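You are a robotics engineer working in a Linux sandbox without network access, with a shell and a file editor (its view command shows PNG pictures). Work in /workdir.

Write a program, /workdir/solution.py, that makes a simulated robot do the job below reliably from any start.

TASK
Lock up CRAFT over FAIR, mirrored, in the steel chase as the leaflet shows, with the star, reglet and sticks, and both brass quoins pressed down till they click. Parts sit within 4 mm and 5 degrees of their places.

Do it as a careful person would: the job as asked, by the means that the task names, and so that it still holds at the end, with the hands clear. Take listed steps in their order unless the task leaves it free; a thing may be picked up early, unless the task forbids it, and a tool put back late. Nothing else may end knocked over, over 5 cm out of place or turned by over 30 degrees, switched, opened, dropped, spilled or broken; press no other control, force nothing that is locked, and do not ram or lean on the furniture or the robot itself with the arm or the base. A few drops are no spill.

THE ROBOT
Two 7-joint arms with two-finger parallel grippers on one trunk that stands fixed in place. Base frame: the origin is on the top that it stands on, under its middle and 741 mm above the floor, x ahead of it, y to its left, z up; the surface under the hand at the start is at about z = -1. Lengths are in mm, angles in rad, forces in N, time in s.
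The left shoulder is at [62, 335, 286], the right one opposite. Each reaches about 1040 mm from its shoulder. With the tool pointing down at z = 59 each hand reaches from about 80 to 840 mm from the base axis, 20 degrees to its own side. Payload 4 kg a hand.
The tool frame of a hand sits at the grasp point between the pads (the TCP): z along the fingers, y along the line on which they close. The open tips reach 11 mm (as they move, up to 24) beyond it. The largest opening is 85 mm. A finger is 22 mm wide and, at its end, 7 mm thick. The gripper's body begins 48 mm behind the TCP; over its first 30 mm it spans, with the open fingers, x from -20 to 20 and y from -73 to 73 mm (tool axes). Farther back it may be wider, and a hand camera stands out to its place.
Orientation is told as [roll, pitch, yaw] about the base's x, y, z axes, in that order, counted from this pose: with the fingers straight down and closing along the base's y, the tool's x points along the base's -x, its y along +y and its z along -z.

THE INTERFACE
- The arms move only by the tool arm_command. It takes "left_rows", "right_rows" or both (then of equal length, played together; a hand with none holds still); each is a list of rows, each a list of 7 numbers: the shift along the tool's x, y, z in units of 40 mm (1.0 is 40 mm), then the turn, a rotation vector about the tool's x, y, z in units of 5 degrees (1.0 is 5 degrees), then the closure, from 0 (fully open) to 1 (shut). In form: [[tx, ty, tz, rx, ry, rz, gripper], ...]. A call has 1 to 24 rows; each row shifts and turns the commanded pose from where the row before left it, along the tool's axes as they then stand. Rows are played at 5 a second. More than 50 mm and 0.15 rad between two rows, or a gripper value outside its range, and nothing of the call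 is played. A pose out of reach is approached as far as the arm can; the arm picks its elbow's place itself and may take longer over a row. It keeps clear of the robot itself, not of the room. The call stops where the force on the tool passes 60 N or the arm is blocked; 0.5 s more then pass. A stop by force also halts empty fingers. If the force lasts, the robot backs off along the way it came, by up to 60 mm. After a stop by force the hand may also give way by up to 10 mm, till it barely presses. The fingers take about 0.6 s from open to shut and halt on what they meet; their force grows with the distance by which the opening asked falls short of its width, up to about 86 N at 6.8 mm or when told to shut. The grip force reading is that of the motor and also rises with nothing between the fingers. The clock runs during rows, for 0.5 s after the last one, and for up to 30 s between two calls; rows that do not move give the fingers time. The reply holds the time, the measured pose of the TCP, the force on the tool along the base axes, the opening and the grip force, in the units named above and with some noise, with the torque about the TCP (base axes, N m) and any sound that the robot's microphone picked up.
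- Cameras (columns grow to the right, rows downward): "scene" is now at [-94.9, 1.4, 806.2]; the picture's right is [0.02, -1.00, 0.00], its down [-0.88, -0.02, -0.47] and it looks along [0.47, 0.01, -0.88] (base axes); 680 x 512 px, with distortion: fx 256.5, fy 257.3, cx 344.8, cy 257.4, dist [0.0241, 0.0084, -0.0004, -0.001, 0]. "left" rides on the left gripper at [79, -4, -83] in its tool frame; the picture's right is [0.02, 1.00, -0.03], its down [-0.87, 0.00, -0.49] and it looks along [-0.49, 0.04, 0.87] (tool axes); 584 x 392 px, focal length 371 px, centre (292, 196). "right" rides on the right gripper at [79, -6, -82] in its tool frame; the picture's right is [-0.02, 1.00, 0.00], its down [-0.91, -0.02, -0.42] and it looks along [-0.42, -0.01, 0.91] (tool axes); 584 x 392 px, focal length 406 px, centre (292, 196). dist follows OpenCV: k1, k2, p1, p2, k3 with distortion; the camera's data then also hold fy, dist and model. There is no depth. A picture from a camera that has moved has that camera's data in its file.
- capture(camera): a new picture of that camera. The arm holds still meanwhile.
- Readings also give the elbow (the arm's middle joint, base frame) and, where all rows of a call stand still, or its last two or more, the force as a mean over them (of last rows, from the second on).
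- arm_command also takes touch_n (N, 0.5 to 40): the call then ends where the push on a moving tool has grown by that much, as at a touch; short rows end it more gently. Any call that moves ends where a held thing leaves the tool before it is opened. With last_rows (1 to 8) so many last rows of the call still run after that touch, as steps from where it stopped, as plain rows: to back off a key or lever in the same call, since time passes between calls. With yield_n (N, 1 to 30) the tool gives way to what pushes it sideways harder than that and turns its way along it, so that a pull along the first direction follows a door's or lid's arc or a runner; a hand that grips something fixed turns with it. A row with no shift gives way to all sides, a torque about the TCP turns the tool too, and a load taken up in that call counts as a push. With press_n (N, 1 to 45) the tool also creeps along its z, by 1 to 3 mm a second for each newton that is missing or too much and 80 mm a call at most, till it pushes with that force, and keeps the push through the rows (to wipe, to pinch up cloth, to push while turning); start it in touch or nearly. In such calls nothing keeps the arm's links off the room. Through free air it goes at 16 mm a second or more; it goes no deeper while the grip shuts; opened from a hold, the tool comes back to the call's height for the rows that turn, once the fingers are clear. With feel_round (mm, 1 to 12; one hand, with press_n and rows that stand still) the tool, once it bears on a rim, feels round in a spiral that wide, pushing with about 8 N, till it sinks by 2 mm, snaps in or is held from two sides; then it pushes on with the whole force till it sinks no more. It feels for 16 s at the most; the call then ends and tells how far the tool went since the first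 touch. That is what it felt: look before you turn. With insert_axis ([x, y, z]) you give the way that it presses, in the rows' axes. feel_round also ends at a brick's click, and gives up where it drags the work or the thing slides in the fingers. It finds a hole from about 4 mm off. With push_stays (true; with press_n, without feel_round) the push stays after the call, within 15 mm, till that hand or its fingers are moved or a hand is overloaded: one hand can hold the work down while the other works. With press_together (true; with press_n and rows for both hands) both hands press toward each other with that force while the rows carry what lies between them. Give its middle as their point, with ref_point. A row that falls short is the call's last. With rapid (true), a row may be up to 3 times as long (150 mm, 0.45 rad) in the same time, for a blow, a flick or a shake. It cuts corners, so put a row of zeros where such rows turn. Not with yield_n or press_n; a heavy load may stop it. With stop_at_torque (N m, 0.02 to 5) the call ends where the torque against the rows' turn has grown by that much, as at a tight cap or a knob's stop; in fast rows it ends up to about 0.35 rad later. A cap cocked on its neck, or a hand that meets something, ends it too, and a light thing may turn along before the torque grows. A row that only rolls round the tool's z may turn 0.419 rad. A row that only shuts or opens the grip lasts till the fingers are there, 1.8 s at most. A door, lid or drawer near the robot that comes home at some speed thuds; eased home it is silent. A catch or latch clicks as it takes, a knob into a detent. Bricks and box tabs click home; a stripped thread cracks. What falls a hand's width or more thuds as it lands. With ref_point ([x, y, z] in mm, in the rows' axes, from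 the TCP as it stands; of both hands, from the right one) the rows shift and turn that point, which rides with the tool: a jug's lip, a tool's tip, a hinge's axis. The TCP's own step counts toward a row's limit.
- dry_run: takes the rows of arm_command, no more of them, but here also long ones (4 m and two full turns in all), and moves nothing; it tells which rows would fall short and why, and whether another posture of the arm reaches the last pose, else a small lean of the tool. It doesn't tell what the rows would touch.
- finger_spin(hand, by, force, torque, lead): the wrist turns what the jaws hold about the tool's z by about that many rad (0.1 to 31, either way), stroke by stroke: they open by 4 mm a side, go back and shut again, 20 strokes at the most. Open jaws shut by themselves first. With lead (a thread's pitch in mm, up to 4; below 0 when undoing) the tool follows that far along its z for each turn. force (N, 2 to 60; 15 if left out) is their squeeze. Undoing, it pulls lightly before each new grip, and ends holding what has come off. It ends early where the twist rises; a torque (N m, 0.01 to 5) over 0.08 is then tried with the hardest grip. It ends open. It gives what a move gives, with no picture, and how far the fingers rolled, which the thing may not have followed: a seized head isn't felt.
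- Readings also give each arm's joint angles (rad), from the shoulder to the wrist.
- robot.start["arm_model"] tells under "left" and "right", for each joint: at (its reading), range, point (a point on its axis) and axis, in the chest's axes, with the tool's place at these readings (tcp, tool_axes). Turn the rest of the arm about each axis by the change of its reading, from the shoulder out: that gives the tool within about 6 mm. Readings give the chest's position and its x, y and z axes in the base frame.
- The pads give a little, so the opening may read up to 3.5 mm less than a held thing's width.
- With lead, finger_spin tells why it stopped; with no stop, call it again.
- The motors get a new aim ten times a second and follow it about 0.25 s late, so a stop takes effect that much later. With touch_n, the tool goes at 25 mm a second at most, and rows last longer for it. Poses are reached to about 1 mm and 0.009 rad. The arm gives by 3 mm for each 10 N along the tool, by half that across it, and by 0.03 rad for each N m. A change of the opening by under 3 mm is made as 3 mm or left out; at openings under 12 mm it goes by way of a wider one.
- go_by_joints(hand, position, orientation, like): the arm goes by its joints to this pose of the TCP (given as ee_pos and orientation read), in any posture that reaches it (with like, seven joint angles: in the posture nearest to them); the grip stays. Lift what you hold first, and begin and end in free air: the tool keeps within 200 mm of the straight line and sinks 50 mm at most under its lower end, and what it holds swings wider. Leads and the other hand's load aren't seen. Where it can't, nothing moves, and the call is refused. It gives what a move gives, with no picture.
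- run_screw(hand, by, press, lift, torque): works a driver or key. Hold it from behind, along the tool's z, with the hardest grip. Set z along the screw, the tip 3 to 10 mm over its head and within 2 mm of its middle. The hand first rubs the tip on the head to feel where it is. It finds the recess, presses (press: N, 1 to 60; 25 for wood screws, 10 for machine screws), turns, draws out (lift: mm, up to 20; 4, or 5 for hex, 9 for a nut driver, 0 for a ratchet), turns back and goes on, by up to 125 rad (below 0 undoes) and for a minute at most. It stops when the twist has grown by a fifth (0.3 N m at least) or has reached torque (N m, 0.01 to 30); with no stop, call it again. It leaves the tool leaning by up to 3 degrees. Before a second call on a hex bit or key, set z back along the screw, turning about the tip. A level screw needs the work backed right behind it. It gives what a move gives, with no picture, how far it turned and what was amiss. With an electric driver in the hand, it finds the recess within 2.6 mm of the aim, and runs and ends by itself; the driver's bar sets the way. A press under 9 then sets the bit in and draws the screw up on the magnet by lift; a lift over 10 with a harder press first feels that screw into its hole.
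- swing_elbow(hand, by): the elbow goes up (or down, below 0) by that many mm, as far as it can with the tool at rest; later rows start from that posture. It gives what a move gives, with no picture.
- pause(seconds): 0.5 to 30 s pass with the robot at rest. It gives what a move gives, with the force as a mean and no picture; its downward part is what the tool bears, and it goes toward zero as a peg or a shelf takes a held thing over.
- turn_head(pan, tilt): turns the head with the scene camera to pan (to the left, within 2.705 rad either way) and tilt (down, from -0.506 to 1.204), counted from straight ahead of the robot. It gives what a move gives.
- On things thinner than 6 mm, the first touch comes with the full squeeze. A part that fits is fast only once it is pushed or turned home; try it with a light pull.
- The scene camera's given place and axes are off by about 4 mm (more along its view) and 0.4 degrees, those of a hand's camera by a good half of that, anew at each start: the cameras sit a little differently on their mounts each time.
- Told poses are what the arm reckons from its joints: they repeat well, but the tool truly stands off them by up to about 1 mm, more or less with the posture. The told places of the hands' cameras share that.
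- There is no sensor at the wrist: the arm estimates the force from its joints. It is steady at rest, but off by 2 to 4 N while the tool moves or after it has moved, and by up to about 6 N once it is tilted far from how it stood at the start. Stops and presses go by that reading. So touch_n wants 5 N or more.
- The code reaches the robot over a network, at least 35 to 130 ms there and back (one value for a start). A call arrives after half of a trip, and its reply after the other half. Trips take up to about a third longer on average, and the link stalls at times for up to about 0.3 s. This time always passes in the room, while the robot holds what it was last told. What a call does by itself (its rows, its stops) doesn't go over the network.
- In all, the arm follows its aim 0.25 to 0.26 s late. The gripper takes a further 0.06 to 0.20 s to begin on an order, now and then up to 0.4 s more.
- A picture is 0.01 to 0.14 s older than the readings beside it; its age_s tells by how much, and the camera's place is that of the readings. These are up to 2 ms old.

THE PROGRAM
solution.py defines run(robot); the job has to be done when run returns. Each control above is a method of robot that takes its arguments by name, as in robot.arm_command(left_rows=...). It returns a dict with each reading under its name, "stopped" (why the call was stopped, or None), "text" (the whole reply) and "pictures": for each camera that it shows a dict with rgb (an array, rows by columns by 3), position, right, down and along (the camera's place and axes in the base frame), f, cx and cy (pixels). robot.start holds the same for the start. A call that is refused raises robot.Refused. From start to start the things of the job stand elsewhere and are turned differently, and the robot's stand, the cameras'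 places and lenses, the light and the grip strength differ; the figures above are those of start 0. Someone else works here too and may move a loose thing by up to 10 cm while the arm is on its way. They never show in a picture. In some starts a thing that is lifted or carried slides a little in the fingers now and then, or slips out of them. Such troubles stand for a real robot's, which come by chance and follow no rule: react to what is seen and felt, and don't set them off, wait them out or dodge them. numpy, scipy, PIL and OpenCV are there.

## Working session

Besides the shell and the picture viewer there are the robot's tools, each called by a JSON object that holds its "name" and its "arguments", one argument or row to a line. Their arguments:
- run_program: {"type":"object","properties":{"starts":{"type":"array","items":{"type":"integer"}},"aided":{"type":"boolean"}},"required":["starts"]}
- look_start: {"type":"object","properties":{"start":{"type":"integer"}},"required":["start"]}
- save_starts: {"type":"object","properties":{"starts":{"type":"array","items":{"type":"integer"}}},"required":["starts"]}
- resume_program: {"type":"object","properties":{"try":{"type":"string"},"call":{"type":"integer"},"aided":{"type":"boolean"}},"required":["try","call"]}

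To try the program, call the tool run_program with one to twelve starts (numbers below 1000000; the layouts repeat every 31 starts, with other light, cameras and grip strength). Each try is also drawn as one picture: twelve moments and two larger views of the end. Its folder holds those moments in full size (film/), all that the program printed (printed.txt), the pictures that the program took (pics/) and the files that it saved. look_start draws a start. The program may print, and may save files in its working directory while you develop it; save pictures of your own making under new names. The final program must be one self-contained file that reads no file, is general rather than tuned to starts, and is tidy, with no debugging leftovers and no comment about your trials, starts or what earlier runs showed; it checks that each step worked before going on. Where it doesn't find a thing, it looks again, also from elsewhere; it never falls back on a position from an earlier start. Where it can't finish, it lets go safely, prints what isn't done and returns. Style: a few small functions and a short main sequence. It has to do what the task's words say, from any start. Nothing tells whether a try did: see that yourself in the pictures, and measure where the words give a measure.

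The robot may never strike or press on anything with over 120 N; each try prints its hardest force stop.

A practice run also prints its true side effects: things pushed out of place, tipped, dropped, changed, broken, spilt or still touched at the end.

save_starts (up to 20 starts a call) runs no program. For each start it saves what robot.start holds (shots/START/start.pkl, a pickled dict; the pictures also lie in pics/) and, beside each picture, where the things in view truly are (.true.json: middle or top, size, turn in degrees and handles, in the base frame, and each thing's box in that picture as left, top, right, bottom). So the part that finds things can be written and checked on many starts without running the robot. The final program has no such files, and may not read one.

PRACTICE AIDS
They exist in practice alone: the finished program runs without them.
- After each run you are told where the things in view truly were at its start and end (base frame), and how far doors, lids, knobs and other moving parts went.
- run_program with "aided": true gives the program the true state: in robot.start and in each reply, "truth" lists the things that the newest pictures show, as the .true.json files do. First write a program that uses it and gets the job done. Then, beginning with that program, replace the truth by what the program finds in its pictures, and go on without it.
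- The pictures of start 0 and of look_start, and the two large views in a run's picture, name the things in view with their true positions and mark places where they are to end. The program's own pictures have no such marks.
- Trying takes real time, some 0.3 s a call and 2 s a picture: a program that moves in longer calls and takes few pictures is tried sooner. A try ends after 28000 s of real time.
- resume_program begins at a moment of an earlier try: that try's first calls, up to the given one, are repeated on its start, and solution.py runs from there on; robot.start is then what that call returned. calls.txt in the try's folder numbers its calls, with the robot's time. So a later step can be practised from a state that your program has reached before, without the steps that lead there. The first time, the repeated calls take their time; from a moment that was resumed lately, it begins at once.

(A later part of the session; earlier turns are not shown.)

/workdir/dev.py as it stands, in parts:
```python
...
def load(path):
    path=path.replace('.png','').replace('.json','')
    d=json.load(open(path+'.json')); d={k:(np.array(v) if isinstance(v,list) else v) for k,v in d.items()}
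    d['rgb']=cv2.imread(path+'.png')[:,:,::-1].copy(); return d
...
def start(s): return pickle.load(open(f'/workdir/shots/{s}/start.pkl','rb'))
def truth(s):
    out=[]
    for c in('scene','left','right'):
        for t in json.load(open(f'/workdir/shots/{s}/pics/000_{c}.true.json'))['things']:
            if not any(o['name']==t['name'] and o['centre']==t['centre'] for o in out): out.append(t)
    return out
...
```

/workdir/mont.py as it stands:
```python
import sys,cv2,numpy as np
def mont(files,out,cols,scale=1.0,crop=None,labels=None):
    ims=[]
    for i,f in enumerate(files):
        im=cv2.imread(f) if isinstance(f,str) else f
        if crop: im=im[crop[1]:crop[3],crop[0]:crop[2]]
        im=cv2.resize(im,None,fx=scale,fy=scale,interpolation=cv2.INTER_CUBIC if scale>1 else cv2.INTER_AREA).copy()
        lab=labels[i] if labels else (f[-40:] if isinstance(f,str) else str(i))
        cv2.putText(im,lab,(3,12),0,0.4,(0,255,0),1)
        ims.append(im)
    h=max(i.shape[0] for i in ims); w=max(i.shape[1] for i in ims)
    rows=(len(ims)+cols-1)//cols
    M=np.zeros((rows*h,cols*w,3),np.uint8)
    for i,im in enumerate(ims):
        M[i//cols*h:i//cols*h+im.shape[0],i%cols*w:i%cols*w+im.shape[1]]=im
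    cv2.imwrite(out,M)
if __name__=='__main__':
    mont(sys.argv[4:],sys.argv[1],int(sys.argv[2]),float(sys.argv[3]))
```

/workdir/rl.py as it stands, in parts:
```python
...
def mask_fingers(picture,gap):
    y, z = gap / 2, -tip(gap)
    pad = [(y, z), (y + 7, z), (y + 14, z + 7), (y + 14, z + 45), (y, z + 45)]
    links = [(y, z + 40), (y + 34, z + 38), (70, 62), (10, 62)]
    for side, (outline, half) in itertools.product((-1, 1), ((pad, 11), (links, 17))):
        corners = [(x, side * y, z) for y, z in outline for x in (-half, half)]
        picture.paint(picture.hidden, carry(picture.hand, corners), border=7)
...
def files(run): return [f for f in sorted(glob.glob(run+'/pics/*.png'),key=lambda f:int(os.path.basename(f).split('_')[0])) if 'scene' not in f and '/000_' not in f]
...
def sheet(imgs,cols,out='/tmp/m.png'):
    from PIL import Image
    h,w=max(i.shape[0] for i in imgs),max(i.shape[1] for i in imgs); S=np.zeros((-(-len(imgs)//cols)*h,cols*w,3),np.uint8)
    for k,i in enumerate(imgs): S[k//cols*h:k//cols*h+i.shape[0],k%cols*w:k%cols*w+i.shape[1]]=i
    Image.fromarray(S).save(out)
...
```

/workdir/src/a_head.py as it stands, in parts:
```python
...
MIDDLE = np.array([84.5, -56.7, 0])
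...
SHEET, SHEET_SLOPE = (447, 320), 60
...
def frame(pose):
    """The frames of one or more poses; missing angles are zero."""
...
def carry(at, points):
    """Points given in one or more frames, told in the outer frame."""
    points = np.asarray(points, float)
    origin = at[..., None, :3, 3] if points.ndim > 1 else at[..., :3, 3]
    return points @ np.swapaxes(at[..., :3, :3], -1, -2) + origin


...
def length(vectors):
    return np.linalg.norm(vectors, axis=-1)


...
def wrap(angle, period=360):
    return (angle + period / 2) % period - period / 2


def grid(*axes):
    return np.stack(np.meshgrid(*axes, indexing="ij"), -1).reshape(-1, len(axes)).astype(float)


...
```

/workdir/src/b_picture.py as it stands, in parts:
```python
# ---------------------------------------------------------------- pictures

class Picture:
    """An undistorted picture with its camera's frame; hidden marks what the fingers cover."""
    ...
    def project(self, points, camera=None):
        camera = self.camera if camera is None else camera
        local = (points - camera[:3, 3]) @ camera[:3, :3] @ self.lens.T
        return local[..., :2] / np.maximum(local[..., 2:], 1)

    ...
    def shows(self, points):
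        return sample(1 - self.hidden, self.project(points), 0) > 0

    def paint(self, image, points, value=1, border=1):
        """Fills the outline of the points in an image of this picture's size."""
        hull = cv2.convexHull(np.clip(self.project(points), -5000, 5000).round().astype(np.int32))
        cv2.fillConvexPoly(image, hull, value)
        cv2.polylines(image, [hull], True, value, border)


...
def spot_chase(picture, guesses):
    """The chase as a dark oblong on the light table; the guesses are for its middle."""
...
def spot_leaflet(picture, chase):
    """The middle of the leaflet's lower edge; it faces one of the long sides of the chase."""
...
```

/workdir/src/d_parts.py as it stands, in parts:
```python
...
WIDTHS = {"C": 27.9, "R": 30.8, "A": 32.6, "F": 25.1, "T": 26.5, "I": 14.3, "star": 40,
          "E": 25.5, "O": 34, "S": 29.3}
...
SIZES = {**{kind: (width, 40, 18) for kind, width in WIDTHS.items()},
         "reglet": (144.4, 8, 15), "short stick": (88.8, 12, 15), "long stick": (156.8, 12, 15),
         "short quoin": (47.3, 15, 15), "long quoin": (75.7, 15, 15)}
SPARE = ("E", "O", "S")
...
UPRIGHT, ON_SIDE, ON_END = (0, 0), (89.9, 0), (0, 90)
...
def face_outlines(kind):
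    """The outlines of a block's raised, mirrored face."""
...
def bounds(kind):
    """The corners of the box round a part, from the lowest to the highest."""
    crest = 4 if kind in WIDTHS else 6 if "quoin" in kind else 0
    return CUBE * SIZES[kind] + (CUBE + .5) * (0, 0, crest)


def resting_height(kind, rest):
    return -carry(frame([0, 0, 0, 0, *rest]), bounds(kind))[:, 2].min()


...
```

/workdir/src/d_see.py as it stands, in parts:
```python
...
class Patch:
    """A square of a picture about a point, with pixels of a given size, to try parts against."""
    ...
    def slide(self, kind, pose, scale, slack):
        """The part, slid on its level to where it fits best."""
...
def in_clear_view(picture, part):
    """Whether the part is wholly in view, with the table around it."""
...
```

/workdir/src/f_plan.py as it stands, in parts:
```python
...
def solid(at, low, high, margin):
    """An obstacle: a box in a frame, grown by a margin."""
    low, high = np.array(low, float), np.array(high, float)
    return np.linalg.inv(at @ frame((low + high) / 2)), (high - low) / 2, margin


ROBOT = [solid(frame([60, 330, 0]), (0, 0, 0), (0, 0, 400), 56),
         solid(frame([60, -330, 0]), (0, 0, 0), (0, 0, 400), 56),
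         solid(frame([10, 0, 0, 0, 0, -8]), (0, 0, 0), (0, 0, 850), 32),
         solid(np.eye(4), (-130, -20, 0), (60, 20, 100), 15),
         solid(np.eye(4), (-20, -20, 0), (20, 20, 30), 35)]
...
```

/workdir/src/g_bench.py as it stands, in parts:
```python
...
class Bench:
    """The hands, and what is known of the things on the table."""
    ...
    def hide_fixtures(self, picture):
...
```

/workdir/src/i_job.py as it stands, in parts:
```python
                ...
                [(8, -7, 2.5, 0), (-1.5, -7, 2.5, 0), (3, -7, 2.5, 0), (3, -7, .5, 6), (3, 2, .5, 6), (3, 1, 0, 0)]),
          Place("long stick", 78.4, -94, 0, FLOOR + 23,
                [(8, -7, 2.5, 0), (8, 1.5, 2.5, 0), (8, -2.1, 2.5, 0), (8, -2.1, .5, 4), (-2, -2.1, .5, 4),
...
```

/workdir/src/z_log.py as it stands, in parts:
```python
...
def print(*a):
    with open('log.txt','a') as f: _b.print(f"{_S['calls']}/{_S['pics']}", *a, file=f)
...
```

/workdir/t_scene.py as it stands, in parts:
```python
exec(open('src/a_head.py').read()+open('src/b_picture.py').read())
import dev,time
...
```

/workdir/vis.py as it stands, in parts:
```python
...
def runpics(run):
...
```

View /tmp/m.png

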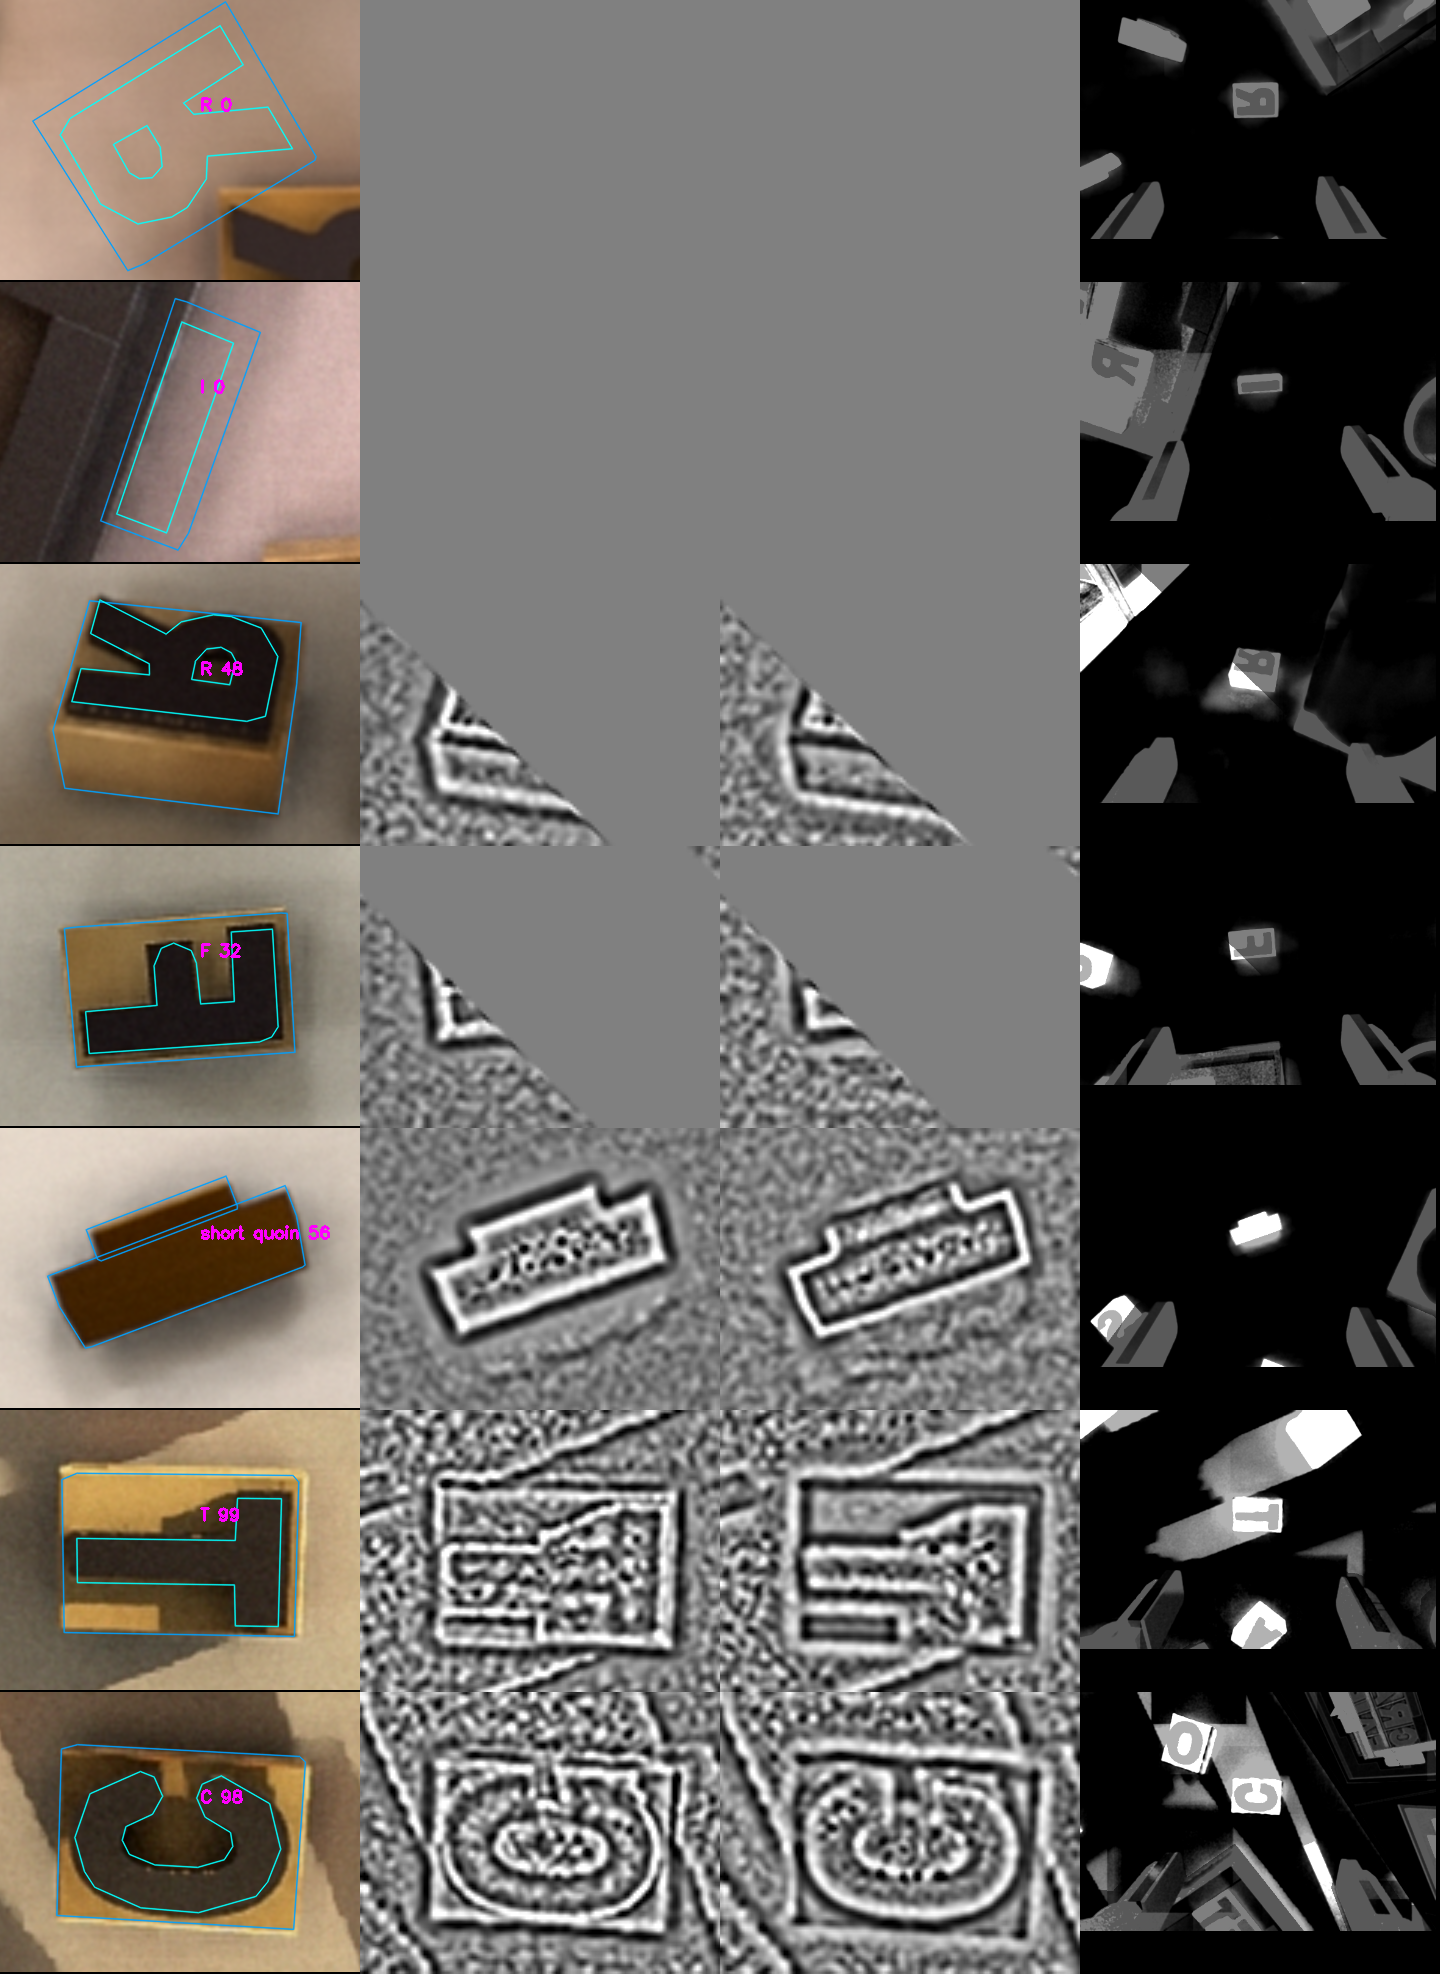

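```bash
cd /workdir && cat dev.py t3.py | head -90; python3 - <<'E'
import json,glob,collections
c=collections.Counter()
for f in glob.glob('/workdir/shots/*/pics/*t.true.json'):
    d=json.load(open(f))
    for t in (d if isinstance(d,list) else d['things']):
        b=t.get('box')
        if b and b[0]>2 and b[1]>2 and b[2]<582 and b[3]<390: c[t['name']]+=1
print(c)
E
```

```text
import numpy as np, cv2, json, pickle, glob
from mont import mont
def load(path):
    path=path.replace('.png','').replace('.json','')
    d=json.load(open(path+'.json')); d={k:(np.array(v) if isinstance(v,list) else v) for k,v in d.items()}
    d['rgb']=cv2.imread(path+'.png')[:,:,::-1].copy(); return d
def proj(p,X):
    X=np.asarray(X,float)-p['position']; z=X@p['along']; x=X@p['right']/z; y=X@p['down']/z
    if 'dist' in p:
        k1,k2,p1,p2,k3=p['dist']; r=x*x+y*y; k=1+k1*r+k2*r*r+k3*r**3
        x,y=x*k+2*p1*x*y+p2*(r+2*x*x),y*k+p1*(r+2*y*y)+2*p2*x*y
    return np.stack([p['f']*x+p['cx'],p.get('fy',p['f'])*y+p['cy']],-1)
def top(p,c,size,res,z,yaw=0):
    "x up, y left"
    h,w=int(size[0]/res),int(size[1]/res)
    i,j=np.mgrid[:h,:w]; a=-(i-(h-1)/2)*res; b=-(j-(w-1)/2)*res
    cs,sn=np.cos(yaw),np.sin(yaw)
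    X=np.stack([c[0]+cs*a-sn*b,c[1]+sn*a+cs*b,np.full(a.shape,z)],-1)
    uv=proj(p,X).astype(np.float32)
    return cv2.remap(p['rgb'],uv[...,0],uv[...,1],cv2.INTER_CUBIC)
def start(s): return pickle.load(open(f'/workdir/shots/{s}/start.pkl','rb'))
def truth(s):
    out=[]
    for c in('scene','left','right'):
        for t in json.load(open(f'/workdir/shots/{s}/pics/000_{c}.true.json'))['things']:
            if not any(o['name']==t['name'] and o['centre']==t['centre'] for o in out): out.append(t)
    return out
def plane(p,o,a,b,ra,rb,res,gain=1,step=20):
    A=np.arange(ra[0],ra[1],res); B=np.arange(rb[1],rb[0],-res)
    X=np.array(o)+A[None,:,None]*np.array(a)+B[:,None,None]*np.array(b)
    uv=proj(p,X).astype(np.float32); im=cv2.remap(p['rgb'],uv[...,0],uv[...,1],cv2.INTER_CUBIC)
    im=np.clip(im*float(gain),0,255).astype(np.uint8)[:,:,::-1].copy(); ov=im.copy()
    for k in range(-1000,1001,step):
        c=int(round((k-ra[0])/res)); r=int(round((rb[1]-k)/res))
        cv2.line(ov,(c,0),(c,9999),(255,255,0)); cv2.line(ov,(0,r),(9999,r),(255,255,0))
    im=cv2.addWeighted(im,.75,ov,.25,0)
    for k in range(-1000,1001,step*2):
        c=int(round((k-ra[0])/res)); r=int(round((rb[1]-k)/res))
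        cv2.putText(im,str(k),(c-8,10),0,.35,(255,0,255)); cv2.putText(im,str(k),(0,r+3),0,.35,(255,0,255))
    return im
from vis import *
def true_part(t):
    n=t['name']; s=t['size']; yaw=t['yaw']
    if 'block' in n: kind='star' if 'star' in n else n.split()[1].upper(); k=s[1]/40
    elif 'reglet' in n: kind='reglet'; k=s[0]/144.4
    elif 'stick' in n: kind=n.replace(' spacing',''); k=s[0]/SIZES[kind][0]
    elif 'quoin' in n: kind=n; k=max(s[:2])/SIZES[kind][0]
    else: return None
    return kind,k,yaw,t['tilt']
if __name__=='__main__':
  rows=[]
  for run in RUNS:
    P=runpics(run); T=dev.truth(P[0].start)
    for p in P:
        L=np.log(cv2.GaussianBlur(p.rgb,(0,0),.8)+8); F=np.stack([L[...,0]-L[...,1],L[...,1]-L[...,2],L[...,0]],-1)
        ok=(p.hidden==0)&(F[...,0]+F[...,1]<.5); ok&=F[...,2]>np.percentile(F[...,2][ok],35)
        ref=np.median(F[ok],0); F=F-ref
        for t in T:
            r=true_part(t)
            if not r: continue
            kind,k,yaw,tilt=r
            if 'quoin' in kind:
                pts=np.array([[*t['centre'][:2],10]])+grid([-2,0,2],[-2,0,2],[0]); st=np.full(9,BRASS)
            elif tilt: continue
            else:
                pt,n,st=surface(kind); at=frame([*t['centre'][:2],SIZES[kind][2]/2*k,yaw]); top=n[:,2]>0
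                pts=carry(at,pt[top]*k); st=st[top]
            if p.shows(pts).mean()<.99: continue
            uv=p.project(pts); f=np.stack([sample(F[...,i],uv) for i in range(3)],-1)
            for m in set(st): rows.append([p.start,m,*np.median(f[st==m],0),*ref])
  rows=np.array(rows); np.save('tmp/rows.npy',rows)
  im=np.full((600,1300,3),255,np.uint8); col={1:(0,170,255),2:(0,0,0),3:(0,0,255),4:(200,60,60),5:(0,180,0)}
  for v in np.arange(-.25,1.6,.25):
      for o in(100,750): cv2.line(im,(int(o+v*330),0),(int(o+v*330),600),(220,)*3); cv2.putText(im,str(v),(int(o+v*330),595),0,.4,0)
      cv2.line(im,(0,int(480-v*330)),(620,int(480-v*330)),(220,)*3); cv2.putText(im,str(v),(0,int(480-v*330)),0,.4,0)
  for v in np.arange(-2,1.1,.5): cv2.line(im,(650,int(200-v*180)),(1300,int(200-v*180)),(220,)*3); cv2.putText(im,str(v),(650,int(200-v*180)),0,.4,0)
  for r in rows:
      cv2.circle(im,(int(100+r[2]*330),int(480-r[3]*330)),2,col[r[1]],-1); cv2.circle(im,(int(750+(r[2]+r[3])*330),int(200-r[4]*180)),2,col[r[1]],-1)
  cv2.imwrite('tmp/m.png',im); print(np.percentile(rows[:,5:],[0,5,50,95,100],axis=0), {k:len(surface(k)[0]) for k in SIZES})
Counter({'letter f type block': 30, 'letter r type block': 28, 'long spacing stick': 24, 'letter i type block': 22, 'thin red reglet': 21, 'letter c type block': 20, 'letter a type block': 18, 'long quoin': 15, 'short quoin': 14, 'star type block': 12, 'letter o type block': 10, 'letter t type block': 9, 'short spacing stick': 7, 'letter s type block': 7})
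```

{"name": "save_starts", "arguments": {
  "starts": [100,101,102,103,104,105,106,107,108,109,110,111,112,113,114,115,116,117,118,119]
}}

```text
shots/100: start.pkl, pics/000_scene.true.json, pics/000_right.true.json, pics/000_left.true.json
shots/101: start.pkl, pics/000_scene.true.json, pics/000_right.true.json, pics/000_left.true.json
shots/102: start.pkl, pics/000_scene.true.json, pics/000_right.true.json, pics/000_left.true.json
shots/103: start.pkl, pics/000_scene.true.json, pics/000_right.true.json, pics/000_left.true.json
shots/104: start.pkl, pics/000_scene.true.json, pics/000_right.true.json, pics/000_left.true.json
shots/105: start.pkl, pics/000_scene.true.json, pics/000_right.true.json, pics/000_left.true.json
shots/106: start.pkl, pics/000_scene.true.json, pics/000_right.true.json, pics/000_left.true.json
shots/107: start.pkl, pics/000_scene.true.json, pics/000_right.true.json, pics/000_left.true.json
shots/108: start.pkl, pics/000_scene.true.json, pics/000_right.true.json, pics/000_left.true.json
shots/109: start.pkl, pics/000_scene.true.json, pics/000_right.true.json, pics/000_left.true.json
shots/110: start.pkl, pics/000_scene.true.json, pics/000_right.true.json, pics/000_left.true.json
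shots/111: start.pkl, pics/000_scene.true.json, pics/000_right.true.json, pics/000_left.true.json
shots/112: start.pkl, pics/000_scene.true.json, pics/000_right.true.json, pics/000_left.true.json
shots/113: start.pkl, pics/000_scene.true.json, pics/000_right.true.json, pics/000_left.true.json
shots/114: start.pkl, pics/000_scene.true.json, pics/000_right.true.json, pics/000_left.true.json
shots/115: start.pkl, pics/000_scene.true.json, pics/000_right.true.json, pics/000_left.true.json
shots/116: start.pkl, pics/000_scene.true.json, pics/000_right.true.json, pics/000_left.true.json
shots/117: start.pkl, pics/000_scene.true.json, pics/000_right.true.json, pics/000_left.true.json
shots/118: start.pkl, pics/000_scene.true.json, pics/000_right.true.json, pics/000_left.true.json
shots/119: start.pkl, pics/000_scene.true.json, pics/000_right.true.json, pics/000_left.true.json
```

```bash
ls /workdir/shots | wc -l
```

```text
60
```

{"name": "save_starts", "arguments": {
  "starts": [120,121,122,123,124,125,126,127,128,129,130,131,132,133,134,135,136,137,138,139]
}}

```text
shots/120: start.pkl, pics/000_scene.true.json, pics/000_right.true.json, pics/000_left.true.json
shots/121: start.pkl, pics/000_scene.true.json, pics/000_right.true.json, pics/000_left.true.json
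shots/122: start.pkl, pics/000_scene.true.json, pics/000_right.true.json, pics/000_left.true.json
shots/123: start.pkl, pics/000_scene.true.json, pics/000_right.true.json, pics/000_left.true.json
shots/124: start.pkl, pics/000_scene.true.json, pics/000_right.true.json, pics/000_left.true.json
shots/125: start.pkl, pics/000_scene.true.json, pics/000_right.true.json, pics/000_left.true.json
shots/126: start.pkl, pics/000_scene.true.json, pics/000_right.true.json, pics/000_left.true.json
shots/127: start.pkl, pics/000_scene.true.json, pics/000_right.true.json, pics/000_left.true.json
shots/128: start.pkl, pics/000_scene.true.json, pics/000_right.true.json, pics/000_left.true.json
shots/129: start.pkl, pics/000_scene.true.json, pics/000_right.true.json, pics/000_left.true.json
shots/130: start.pkl, pics/000_scene.true.json, pics/000_right.true.json, pics/000_left.true.json
shots/131: start.pkl, pics/000_scene.true.json, pics/000_right.true.json, pics/000_left.true.json
shots/132: start.pkl, pics/000_scene.true.json, pics/000_right.true.json, pics/000_left.true.json
shots/133: start.pkl, pics/000_scene.true.json, pics/000_right.true.json, pics/000_left.true.json
shots/134: start.pkl, pics/000_scene.true.json, pics/000_right.true.json, pics/000_left.true.json
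shots/135: start.pkl, pics/000_scene.true.json, pics/000_right.true.json, pics/000_left.true.json
shots/136: start.pkl, pics/000_scene.true.json, pics/000_right.true.json, pics/000_left.true.json
shots/137: start.pkl, pics/000_scene.true.json, pics/000_right.true.json, pics/000_left.true.json
shots/138: start.pkl, pics/000_scene.true.json, pics/000_right.true.json, pics/000_left.true.json
shots/139: start.pkl, pics/000_scene.true.json, pics/000_right.true.json, pics/000_left.true.json
```

{"name": "save_starts", "arguments": {
  "starts": [140,141,142,143,144,145,146,147,148,149,150,151,152,153,154,155,156,157,158,159]
}}

```text
shots/140: start.pkl, pics/000_scene.true.json, pics/000_right.true.json, pics/000_left.true.json
shots/141: start.pkl, pics/000_scene.true.json, pics/000_right.true.json, pics/000_left.true.json
shots/142: start.pkl, pics/000_scene.true.json, pics/000_right.true.json, pics/000_left.true.json
shots/143: start.pkl, pics/000_scene.true.json, pics/000_right.true.json, pics/000_left.true.json
shots/144: start.pkl, pics/000_scene.true.json, pics/000_right.true.json, pics/000_left.true.json
shots/145: start.pkl, pics/000_scene.true.json, pics/000_right.true.json, pics/000_left.true.json
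shots/146: start.pkl, pics/000_scene.true.json, pics/000_right.true.json, pics/000_left.true.json
shots/147: start.pkl, pics/000_scene.true.json, pics/000_right.true.json, pics/000_left.true.json
shots/148: start.pkl, pics/000_scene.true.json, pics/000_right.true.json, pics/000_left.true.json
shots/149: start.pkl, pics/000_scene.true.json, pics/000_right.true.json, pics/000_left.true.json
shots/150: start.pkl, pics/000_scene.true.json, pics/000_right.true.json, pics/000_left.true.json
shots/151: start.pkl, pics/000_scene.true.json, pics/000_right.true.json, pics/000_left.true.json
shots/152: start.pkl, pics/000_scene.true.json, pics/000_right.true.json, pics/000_left.true.json
shots/153: start.pkl, pics/000_scene.true.json, pics/000_right.true.json, pics/000_left.true.json
shots/154: start.pkl, pics/000_scene.true.json, pics/000_right.true.json, pics/000_left.true.json
shots/155: start.pkl, pics/000_scene.true.json, pics/000_right.true.json, pics/000_left.true.json
shots/156: start.pkl, pics/000_scene.true.json, pics/000_right.true.json, pics/000_left.true.json
shots/157: start.pkl, pics/000_scene.true.json, pics/000_right.true.json, pics/000_left.true.json
shots/158: start.pkl, pics/000_scene.true.json, pics/000_right.true.json, pics/000_left.true.json
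shots/159: start.pkl, pics/000_scene.true.json, pics/000_right.true.json, pics/000_left.true.json
```

{"name": "save_starts", "arguments": {
  "starts": [160,161,162,163,164,165,166,167,168,169,170,171,172,173,174,175,176,177,178,179]
}}

```text
shots/160: start.pkl, pics/000_scene.true.json, pics/000_right.true.json, pics/000_left.true.json
shots/161: start.pkl, pics/000_scene.true.json, pics/000_right.true.json, pics/000_left.true.json
shots/162: start.pkl, pics/000_scene.true.json, pics/000_right.true.json, pics/000_left.true.json
shots/163: start.pkl, pics/000_scene.true.json, pics/000_right.true.json, pics/000_left.true.json
shots/164: start.pkl, pics/000_scene.true.json, pics/000_right.true.json, pics/000_left.true.json
shots/165: start.pkl, pics/000_scene.true.json, pics/000_right.true.json, pics/000_left.true.json
shots/166: start.pkl, pics/000_scene.true.json, pics/000_right.true.json, pics/000_left.true.json
shots/167: start.pkl, pics/000_scene.true.json, pics/000_right.true.json, pics/000_left.true.json
shots/168: start.pkl, pics/000_scene.true.json, pics/000_right.true.json, pics/000_left.true.json
shots/169: start.pkl, pics/000_scene.true.json, pics/000_right.true.json, pics/000_left.true.json
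shots/170: start.pkl, pics/000_scene.true.json, pics/000_right.true.json, pics/000_left.true.json
shots/171: start.pkl, pics/000_scene.true.json, pics/000_right.true.json, pics/000_left.true.json
shots/172: start.pkl, pics/000_scene.true.json, pics/000_right.true.json, pics/000_left.true.json
shots/173: start.pkl, pics/000_scene.true.json, pics/000_right.true.json, pics/000_left.true.json
shots/174: start.pkl, pics/000_scene.true.json, pics/000_right.true.json, pics/000_left.true.json
shots/175: start.pkl, pics/000_scene.true.json, pics/000_right.true.json, pics/000_left.true.json
shots/176: start.pkl, pics/000_scene.true.json, pics/000_right.true.json, pics/000_left.true.json
shots/177: start.pkl, pics/000_scene.true.json, pics/000_right.true.json, pics/000_left.true.json
shots/178: start.pkl, pics/000_scene.true.json, pics/000_right.true.json, pics/000_left.true.json
shots/179: start.pkl, pics/000_scene.true.json, pics/000_right.true.json, pics/000_left.true.json
```

{"name": "save_starts", "arguments": {
  "starts": [180,181,182,183,184,185,186,187,188,189,190,191,192,193,194,195,196,197,198,199]
}}

```text
shots/180: start.pkl, pics/000_scene.true.json, pics/000_right.true.json, pics/000_left.true.json
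shots/181: start.pkl, pics/000_scene.true.json, pics/000_right.true.json, pics/000_left.true.json
shots/182: start.pkl, pics/000_scene.true.json, pics/000_right.true.json, pics/000_left.true.json
shots/183: start.pkl, pics/000_scene.true.json, pics/000_right.true.json, pics/000_left.true.json
shots/184: start.pkl, pics/000_scene.true.json, pics/000_right.true.json, pics/000_left.true.json
shots/185: start.pkl, pics/000_scene.true.json, pics/000_right.true.json, pics/000_left.true.json
shots/186: start.pkl, pics/000_scene.true.json, pics/000_right.true.json, pics/000_left.true.json
shots/187: start.pkl, pics/000_scene.true.json, pics/000_right.true.json, pics/000_left.true.json
shots/188: start.pkl, pics/000_scene.true.json, pics/000_right.true.json, pics/000_left.true.json
shots/189: start.pkl, pics/000_scene.true.json, pics/000_right.true.json, pics/000_left.true.json
shots/190: start.pkl, pics/000_scene.true.json, pics/000_right.true.json, pics/000_left.true.json
shots/191: start.pkl, pics/000_scene.true.json, pics/000_right.true.json, pics/000_left.true.json
shots/192: start.pkl, pics/000_scene.true.json, pics/000_right.true.json, pics/000_left.true.json
shots/193: start.pkl, pics/000_scene.true.json, pics/000_right.true.json, pics/000_left.true.json
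shots/194: start.pkl, pics/000_scene.true.json, pics/000_right.true.json, pics/000_left.true.json
shots/195: start.pkl, pics/000_scene.true.json, pics/000_right.true.json, pics/000_left.true.json
shots/196: start.pkl, pics/000_scene.true.json, pics/000_right.true.json, pics/000_left.true.json
shots/197: start.pkl, pics/000_scene.true.json, pics/000_right.true.json, pics/000_left.true.json
shots/198: start.pkl, pics/000_scene.true.json, pics/000_right.true.json, pics/000_left.true.json
shots/199: start.pkl, pics/000_scene.true.json, pics/000_right.true.json, pics/000_left.true.json
```

```bash
cd /workdir; python3 - <<'E'
import dev
for t in dev.truth(5): print({k:v for k,v in t.items() if k!='box'})
E
```

```text
{'name': 'letter c type block', 'centre': [158.0, -116.0, 7.0], 'size': [31.0, 44.0, 24.0], 'yaw': -65.0, 'tilt': 0, 'foot_top_z': [-5.0, 19.0]}
{'name': 'letter r type block', 'centre': [228.0, 436.0, 7.0], 'size': [34.0, 44.0, 24.0], 'yaw': 149.0, 'tilt': 0, 'foot_top_z': [-5.0, 19.0]}
{'name': 'letter a type block', 'centre': [301.0, 205.0, 7.0], 'size': [36.0, 44.0, 24.0], 'yaw': -3.0, 'tilt': 0, 'foot_top_z': [-5.0, 19.0]}
{'name': 'letter f type block', 'centre': [441.0, -114.0, 7.0], 'size': [28.0, 44.0, 24.0], 'yaw': 64.0, 'tilt': 0, 'foot_top_z': [-5.0, 19.0]}
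{'name': 'letter t type block', 'centre': [167.0, -32.0, 7.0], 'size': [29.0, 44.0, 24.0], 'yaw': -172.0, 'tilt': 0, 'foot_top_z': [-5.0, 19.0]}
{'name': 'letter f type block', 'centre': [356.0, -237.0, 7.0], 'size': [28.0, 44.0, 24.0], 'yaw': -155.0, 'tilt': 0, 'foot_top_z': [-5.0, 19.0]}
{'name': 'letter a type block', 'centre': [568.0, -355.0, 7.0], 'size': [36.0, 44.0, 24.0], 'yaw': -68.0, 'tilt': 0, 'foot_top_z': [-5.0, 19.0]}
{'name': 'letter i type block', 'centre': [265.0, -131.0, 7.0], 'size': [16.0, 44.0, 24.0], 'yaw': -169.0, 'tilt': 0, 'foot_top_z': [-5.0, 19.0]}
{'name': 'letter r type block', 'centre': [473.0, -342.0, 7.0], 'size': [34.0, 44.0, 24.0], 'yaw': -88.0, 'tilt': 0, 'foot_top_z': [-5.0, 19.0]}
{'name': 'star type block', 'centre': [423.0, 431.0, 7.0], 'size': [44.0, 44.0, 24.0], 'yaw': 69.0, 'tilt': 0, 'foot_top_z': [-5.0, 19.0]}
{'name': 'thin red reglet', 'centre': [251.0, 324.0, 3.0], 'size': [159.0, 9.0, 17.0], 'yaw': 90.0, 'tilt': 0, 'foot_top_z': [-5.0, 11.0]}
{'name': 'short spacing stick', 'centre': [283.0, -296.0, 3.0], 'size': [98.0, 13.0, 17.0], 'yaw': 111.0, 'tilt': 0, 'foot_top_z': [-5.0, 11.0]}
{'name': 'long spacing stick', 'centre': [466.0, 53.0, 3.0], 'size': [173.0, 13.0, 17.0], 'yaw': -79.0, 'tilt': 0, 'foot_top_z': [-5.0, 11.0]}
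{'name': 'short quoin', 'centre': [466.0, 331.0, 3.0], 'size': [17.0, 52.0, 23.0], 'yaw': 31.0, 'tilt': 90, 'foot_top_z': [-5.0, 11.0]}
{'name': 'long quoin', 'centre': [296.0, 425.0, 3.0], 'size': [83.0, 17.0, 23.0], 'yaw': -96.0, 'tilt': 90, 'foot_top_z': [-5.0, 11.0]}
{'name': 'poster leaflet', 'centre': [617.0, 55.0, 135.0], 'size': [443.0, 203.0, 280.0], 'yaw': -85.0, 'tilt': 0, 'foot_top_z': [-5.0, 275.0]}
```

```bash
cd /workdir; python3 - <<'E'
import dev,glob,collections
S=sorted(int(d.split('/')[-1]) for d in glob.glob('/workdir/shots/*'))
for L in (0,28,22):
    ss=[s for s in S if s%31==L]; names=collections.defaultdict(list)
    for s in ss:
        for t in dev.truth(s): names[t['name']].append((s,*map(int,t['centre'][:2]),int(t['yaw']),t['tilt']))
    for n,v in names.items():
        u={x[1:] for x in v}
        if len(u)>1+(n.split()[1] in 'raf'): print(L,n,u)
print({t['name'] for s in S for t in dev.truth(s)})
E
```

```text
0 letter f type block {(331, -304, 42, 0), (331, -305, 42, 0), (261, 349, -54, 0)}
0 star type block {(350, -399, 4, 0), (351, -399, 4, 0)}
0 short spacing stick {(395, 128, 4, 0), (395, 129, 4, 0)}
0 poster leaflet {(606, -48, -98, 0), (606, -47, -98, 0)}
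28 letter f type block {(206, 158, 146, 0), (328, -112, -86, 0), (328, -111, -86, 0)}
28 letter t type block {(98, -160, 63, 0), (97, -160, 63, 0)}
28 letter i type block {(408, 402, -65, 0), (407, 402, -65, 0)}
28 star type block {(371, 467, 76, 0), (372, 467, 76, 0)}
28 long spacing stick {(446, 15, -79, 0), (446, 14, -79, 0)}
28 short quoin {(325, -380, 174, 90), (326, -380, 174, 90)}
22 letter a type block {(558, -382, -28, 0), (557, -382, -28, 0), (174, 66, -172, 0)}
22 letter i type block {(343, -238, -31, 0), (343, -239, -31, 0)}
22 short spacing stick {(190, -386, -15, 0), (189, -386, -15, 0)}
{'letter f type block', 'letter i type block', 'short spacing stick', 'star type block', 'letter c type block', 'letter t type block', 'letter o type block', 'steel chase', 'short quoin', 'long quoin', 'letter r type block', 'letter s type block', 'letter a type block', 'long spacing stick', 'poster leaflet', 'thin red reglet'}
```

```bash
cd /workdir; python3 - <<'E'
def sub(f,a,b):
    s=open(f).read(); assert s.count(a)==1,(f,a,s.count(a)); open(f,'w').write(s.replace(a,b))
sub('src/b_picture.py','''        hull = cv2.convexHull(np.clip(self.project(points), -5000, 5000).round().astype(np.int32))
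        cv2.fillConvexPoly(image, hull, value)
        cv2.polylines(image, [hull], True, value, border)
''','''        depth = (points - self.camera[:3, 3]) @ self.camera[:3, 2:3] - 30
        ahead = depth[:, 0] > 0
        share = depth[ahead] / (depth[ahead] - depth[~ahead, None])
        points = np.vstack([points[ahead], *(points[ahead] + share * (points[~ahead, None] - points[ahead]))])
        if len(points):
            hull = cv2.convexHull(np.int32(self.project(points).round()))
            cv2.fillConvexPoly(image, hull, value)
            cv2.polylines(image, [hull], True, value, border)
''')
E
cat > ed.py <<'E'
def sub(f,a,b):
    f=f if '/' in f else 'src/'+f
    s=open(f).read(); assert s.count(a)==1,(f,a,s.count(a)); open(f,'w').write(s.replace(a,b))
E
cat > lay.py <<'E'
from rl import *
def true_part(t):
    n=t['name']; s=t['size']; yaw=t['yaw']
    if 'block' in n: kind='star' if 'star' in n else n.split()[1].upper(); k=max(s)/40
    elif 'reglet' in n: kind='reglet'; k=s[0]/144.4
    elif 'stick' in n: kind=n.replace(' spacing',''); k=s[0]/SIZES[kind][0]
    elif 'quoin' in n: kind=n; k=max(s[:2])/SIZES[kind][0]; yaw-=90*(kind=='short quoin')
    else: return None
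    return dict(kind=kind,k=k,yaw=yaw,tilt=t['tilt'],xy=np.array(t['centre'][:2]),h=t['foot_top_z'][1]-t['foot_top_z'][0],size=s)
if __name__=='__main__':
  S=sorted(int(d.split('/')[-1]) for d in glob.glob('/workdir/shots/*')); out={}
  for L in range(31):
    ss=[s for s in S if s%31==L]; T=[]
    for s in ss:
        for t in dev.truth(s):
            if not any(o['name']==t['name'] and length(np.subtract(o['centre'],t['centre']))<5 for o in T): T.append(t)
    P=[p for p in map(true_part,T) if p]; z=np.mean([t['foot_top_z'][0] for t in T if 'block' in t['name']])
    k=np.mean([p['k'] for p in P if p['kind'] in('reglet','long stick')])
    fits=[]
    for s in ss[:3]:
        sc=Picture(dev.start(s)['pictures']['scene']); sc.camera[2,3]-=z
        fits.append(spot_chase(sc,grid(range(150,701,25),range(-400,401,25),[0],range(0,180,15),[k])))
    ch=max(fits,key=lambda f:f[1])[0]; lf=[t for t in T if 'leaflet' in t['name']][0]
    size=lf['size'][0]/447; x,y=carry(frame([*lf['centre'][:2],0,lf['yaw']]),[0,-lf['size'][1]/2+8,0])[:2]
    fixed=[*ROBOT, solid(frame([x,y,0,lf['yaw'],SHEET_SLOPE]),(-SHEET[0]/2*size,0,-190),(SHEET[0]/2*size,SHEET[1]*size,0),10)]
    forme=frame([*ch[:2],0,lf['yaw']+wrap(ch[3]-lf['yaw'],180)])@frame(-MIDDLE*k)
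    out[L]=dict(parts=P,z=z,k=k,fixed=fixed,forme=forme)
    print(L,round(k,3),len(P),[(p['kind'],p['size'],p['tilt'],p['h']) for p in P if p['kind'] in 'OS'])
  pickle.dump(out,open('tmp/layouts.pkl','wb'))
E
time python3 lay.py
```

```text
0 1.009 16 [('S', [32.0, 43.0, 23.0], 90, 43.0)]Traceback (most recent call last):
  File "/workdir/lay.py", line 23, in <module>
    ch=max(fits,key=lambda f:f[1])[0]; lf=[t for t in T if 'leaflet' in t['name']][0]
                                          ~~~~~~~~~~~~~~~~~~~~~~~~~~~~~~~~~~~~~~~~^^^
IndexError: list index out of range

real	0m3.694s
user	0m3.449s
sys	0m0.407s
```

```bash
cd /workdir; python3 - <<'E'
from ed import sub
sub('./lay.py','''lf=[t for t in T if 'leaflet' in t['name']][0]
    size=lf['size'][0]/447; x,y=carry(frame([*lf['centre'][:2],0,lf['yaw']]),[0,-lf['size'][1]/2+8,0])[:2]
''','''lf=next((t for t in T if 'leaflet' in t['name']),None)
    if lf: size=lf['size'][0]/447; x,y=carry(frame([*lf['centre'][:2],0,lf['yaw']]),[0,-lf['size'][1]/2+8,0])[:2]
    else: (x,y,_,yaw,size),q=spot_leaflet(sc,ch); lf=dict(yaw=yaw); print('leaflet',x,y,yaw,size,q)
''')
E
python3 lay.py
```

```text
0 1.009 16 [('S', [32.0, 43.0, 23.0], 90, 43.0)]
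leaflet 541.4980009513542 42.083705050203214 269.0 0.9975000000000002 0.4334339087824594
1 1.013 17 [('O', [34.0, 40.0, 25.0], 90, 34.0), ('S', [30.0, 41.0, 25.0], 90, 41.0)]
leaflet 541.1936280113778 -137.45577739475567 278.5 0.9487500000000001 0.44818559976322103
2 1.142 17 [('O', [37.0, 43.0, 23.0], 0, 23.0), ('S', [30.0, 41.0, 24.0], 0, 23.0)]
3 1.096 16 [('O', [37.0, 43.0, 23.0], 0, 24.0)]
4 1.009 15 []
5 1.102 16 [('S', [32.0, 44.0, 22.0], 0, 22.0)]
6 1.039 15 []
7 0.983 15 []
8 1.122 14 []
9 1.003 17 [('O', [35.0, 41.0, 23.0], 0, 23.0), ('S', [33.0, 45.0, 23.0], 90, 45.0)]
10 0.983 16 [('O', [38.0, 45.0, 23.0], 0, 23.0)]
11 1.072 16 [('O', [35.0, 41.0, 23.0], 90, 41.0), ('S', [31.0, 42.0, 25.0], 0, 25.0)]
12 1.059 15 []
13 1.026 16 [('S', [29.0, 40.0, 22.0], 0, 23.0)]
leaflet 552.9358663682084 5.3382336685724425 276.0 0.91875 0.42299738148469024
14 1.019 17 [('S', [33.0, 45.0, 23.0], 90, 45.0), ('O', [37.0, 44.0, 22.0], 0, 22.0)]
15 0.983 17 [('O', [34.0, 40.0, 24.0], 90, 34.0), ('S', [33.0, 45.0, 25.0], 90, 32.0)]
16 0.976 14 []
17 1.003 16 [('O', [37.0, 43.0, 23.0], 90, 43.0), ('S', [29.0, 40.0, 22.0], 0, 22.0)]
18 0.989 16 [('S', [32.0, 44.0, 25.0], 90, 44.0)]
19 1.003 16 [('S', [31.0, 43.0, 24.0], 90, 42.0)]
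leaflet 490.2518310266871 -138.36204371891264 263.0 0.9075 0.49922267738902526
20 1.116 17 [('S', [33.0, 45.0, 22.0], 90, 45.0), ('O', [36.0, 43.0, 24.0], 180, 24.0)]
leaflet 523.950116707512 11.78031593809645 265.5 0.8906250000000001 0.3560317332566936
21 1.109 15 []
22 0.983 15 []
23 0.993 16 [('O', [37.0, 44.0, 24.0], 90, 44.0), ('S', [33.0, 46.0, 22.0], 0, 22.0)]
24 1.016 17 [('O', [35.0, 41.0, 23.0], 0, 22.0), ('S', [32.0, 43.0, 23.0], 90, 43.0)]
25 1.006 15 []
26 1.142 16 [('S', [33.0, 45.0, 25.0], 0, 25.0)]
27 0.986 15 [('S', [32.0, 43.0, 25.0], 90, 31.0)]
28 1.009 17 [('S', [29.0, 40.0, 23.0], 0, 23.0), ('O', [39.0, 45.0, 23.0], 0, 23.0)]
29 1.059 16 [('O', [37.0, 43.0, 25.0], 0, 25.0)]
30 1.135 17 [('S', [29.0, 40.0, 22.0], 0, 22.0), ('O', [36.0, 42.0, 25.0], 0, 25.0)]
```

```bash
cd /workdir; cat > mkset.py <<'E'
from rl import *
import vis
from multiprocessing import Pool
LAY=pickle.load(open('tmp/layouts.pkl','rb'))
def entries():
    out=[]
    for d in sorted(glob.glob('shots/*'),key=lambda d:int(d[6:])):
        s=int(d[6:]); L=LAY[s%31]; st=dev.start(s)
        for h in('left','right'):
            cam=Picture(st['pictures'][h]).camera; H=np.eye(4); H[:3,:3]=Rotation.from_euler('xyz',st[h+'_orientation']).as_matrix(); H[:3,3]=st[h+'_ee_pos']
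            up=frame([0,0,-L['z']]); out.append(dict(file=f'{d}/pics/000_{h}.png',start=s,camera=up@cam,hand=up@H,gap=85,forme=L['forme'],scale=L['k'],fixed=L['fixed'],truth=L['parts'],cal=False))
    for run in vis.RUNS:
        for p in vis.runpics(run):
            L=LAY[p.start%31]; out.append(dict(file=p.file,start=p.start,camera=p.camera,hand=p.hand,gap=85,forme=L['forme'],scale=L['k'],fixed=L['fixed'],truth=L['parts'],cal=False))
    for run in sorted(glob.glob('runs/*')):
        if not os.path.exists(run+'/meta.pkl') or 'resum' in run: continue
        s=int(run.split('start')[-1]); L=LAY[s%31]; left=list(L['parts'])
        for m,f in zip(pickle.load(open(run+'/meta.pkl','rb')),files(run)):
            if m['grip']:
                c=(m['hand']@np.linalg.inv(m['grip'][1]))[:2,3]; left=[q for q in left if not (length(q['xy']-c)<15)]
            elif m['gap']>80: out.append(dict(file=f,start=s,camera=m['camera'],hand=m['hand'],gap=85,forme=m['forme'],scale=L['k'],fixed=m['fixed'],truth=left,cal=True))
    return out
def load(e):
    p=Picture(dev.load(e['file'])); p.camera=e['camera'].copy(); p.hand=e['hand']; mask_fingers(p,85)
    b=Bench.__new__(Bench); b.forme,b.scale,b.fixed=e['forme'],e['scale'],e['fixed']; b.seated=[]; b.hide_fixtures(p); return p
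def work(e):
    p=load(e); parts=[]
    for t in e['truth']:
        kind=t['kind']; k=t['k'] if kind in SPARE else e['scale']
        if t['tilt']==0: opts=[(t['yaw'],UPRIGHT)]
        elif 'quoin' in kind: opts=[(t['yaw']+a,ON_SIDE) for a in(0,90,180,270)]
        elif t['tilt']==180: opts=[(t['yaw'],(180,0))]
        else: opts=[(t['yaw']+a,ON_SIDE if t['h']>39 else ON_END) for a in(0,90,180,270)]
        if t['tilt']==0 and 'quoin' in kind: opts.append((t['yaw']+90,UPRIGHT))
        poses=[np.array([*t['xy'],resting_height(kind,r)*k,y,*r]) for y,r in opts]
        for q in poses: q[:2]=carry(frame(q),-bounds(kind).mean(0)*k)[:2]
        if not p.shows(poses[0][None,:3])[0] or length(poses[0][:3]-p.camera[:3,3])>600: continue
        P=Patch(p,poses[0][:3],.6); c=[P.slide(kind,q,k,12) for q in poses]; i=np.argmax([x.score for x in c]); q=c[i]
        if not in_clear_view(p,q): continue
        parts.append(dict(kind=kind,pose=q.pose,k=k,score=q.score,off=(q.pose-poses[i])[:2]))
    e['parts']=parts; return e
if __name__=='__main__':
    print([round(np.mean([p['h'] for p in L['parts'] if p['kind'] in 'CRAFTI'])/22/L['k'],2) for L in LAY.values()])
    cv2.setNumThreads(1)
    with Pool(2) as pool: E=pool.map(work,entries(),8)
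    pickle.dump(E,open('tmp/set.pkl','wb')); P=[p for e in E for p in e['parts']]
    print(len(E),len(P),np.percentile([length(p['off']) for p in P],[50,90,97,99]),np.percentile([p['score'] for p in P],[1,3,10,50]))
E
time python3 mkset.py
```

```text
[np.float64(0.99), np.float64(0.99), np.float64(0.99), np.float64(1.0), np.float64(0.99), np.float64(0.99), np.float64(1.01), np.float64(0.97), np.float64(1.01), np.float64(1.0), np.float64(1.02), np.float64(1.02), np.float64(1.03), np.float64(1.02), np.float64(0.98), np.float64(0.97), np.float64(1.02), np.float64(1.0), np.float64(1.01), np.float64(1.0), np.float64(0.98), np.float64(0.98), np.float64(1.02), np.float64(1.01), np.float64(0.98), np.float64(0.99), np.float64(0.99), np.float64(0.97), np.float64(1.04), np.float64(1.03), np.float64(1.0)]
773 1570 [1.9  4.36 5.81 6.98] [ 35.02  55.29  84.65 148.9 ]
real	0m58.274s
user	1m49.630s
sys	0m1.713s
```

```bash
cd /workdir; cat > t11.py <<'E'
from mkset import *
E=pickle.load(open('tmp/set.pkl','rb')); acc={}
R=10
for e in E:
    p=None
    for q in e['parts']:
        if q['kind'] not in WIDTHS or q['pose'][4] or q['pose'][5] or q['score']<110: continue
        v=e['camera'][:3,3]-q['pose'][:3]
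        if v[2]/length(v)<(.9 if q['kind'] in 'OS' else .94): continue
        p=p or load(e); n=44*R
        X=grid((np.arange(n)[::-1]+.5)/R-22,(np.arange(n)+.5)/R-22,[0])[:,[1,0,2]]*q['k']+(0,0,13*q['k'])
        uv=p.project(carry(frame(q['pose']),X)).reshape(n,n,2).astype(np.float32); im=cv2.remap(p.rgb,uv[...,0],uv[...,1],cv2.INTER_CUBIC)
        acc.setdefault(q['kind'],[]).append(np.log(np.maximum(im,0)+10))
imgs=[]
for k,v in acc.items():
    m=np.exp(np.mean(v,0))-10; m=np.uint8(np.clip(m*1.6,0,255)).copy(); o=m.copy()
    for t in range(-20,21,5): cv2.line(o,((22+t)*R,0),((22+t)*R,999),(0,255,255) if t else (255,0,0)); cv2.line(o,(0,(22+t)*R),(999,(22+t)*R),(0,255,255) if t else (255,0,0))
    m=cv2.addWeighted(m,.75,o,.25,0); cv2.polylines(m,[np.int32((l*(1,-1)+22)*R) for l in face_outlines(k)],True,(0,255,0)); cv2.putText(m,f'{k} {len(v)}',(3,16),0,.6,(255,0,255),2); imgs.append(m)
sheet(imgs,4); pickle.dump({k:np.mean(v,0) for k,v in acc.items()},open('tmp/mean.pkl','wb'))
E
python3 t11.py
```

```text
(no output)
```

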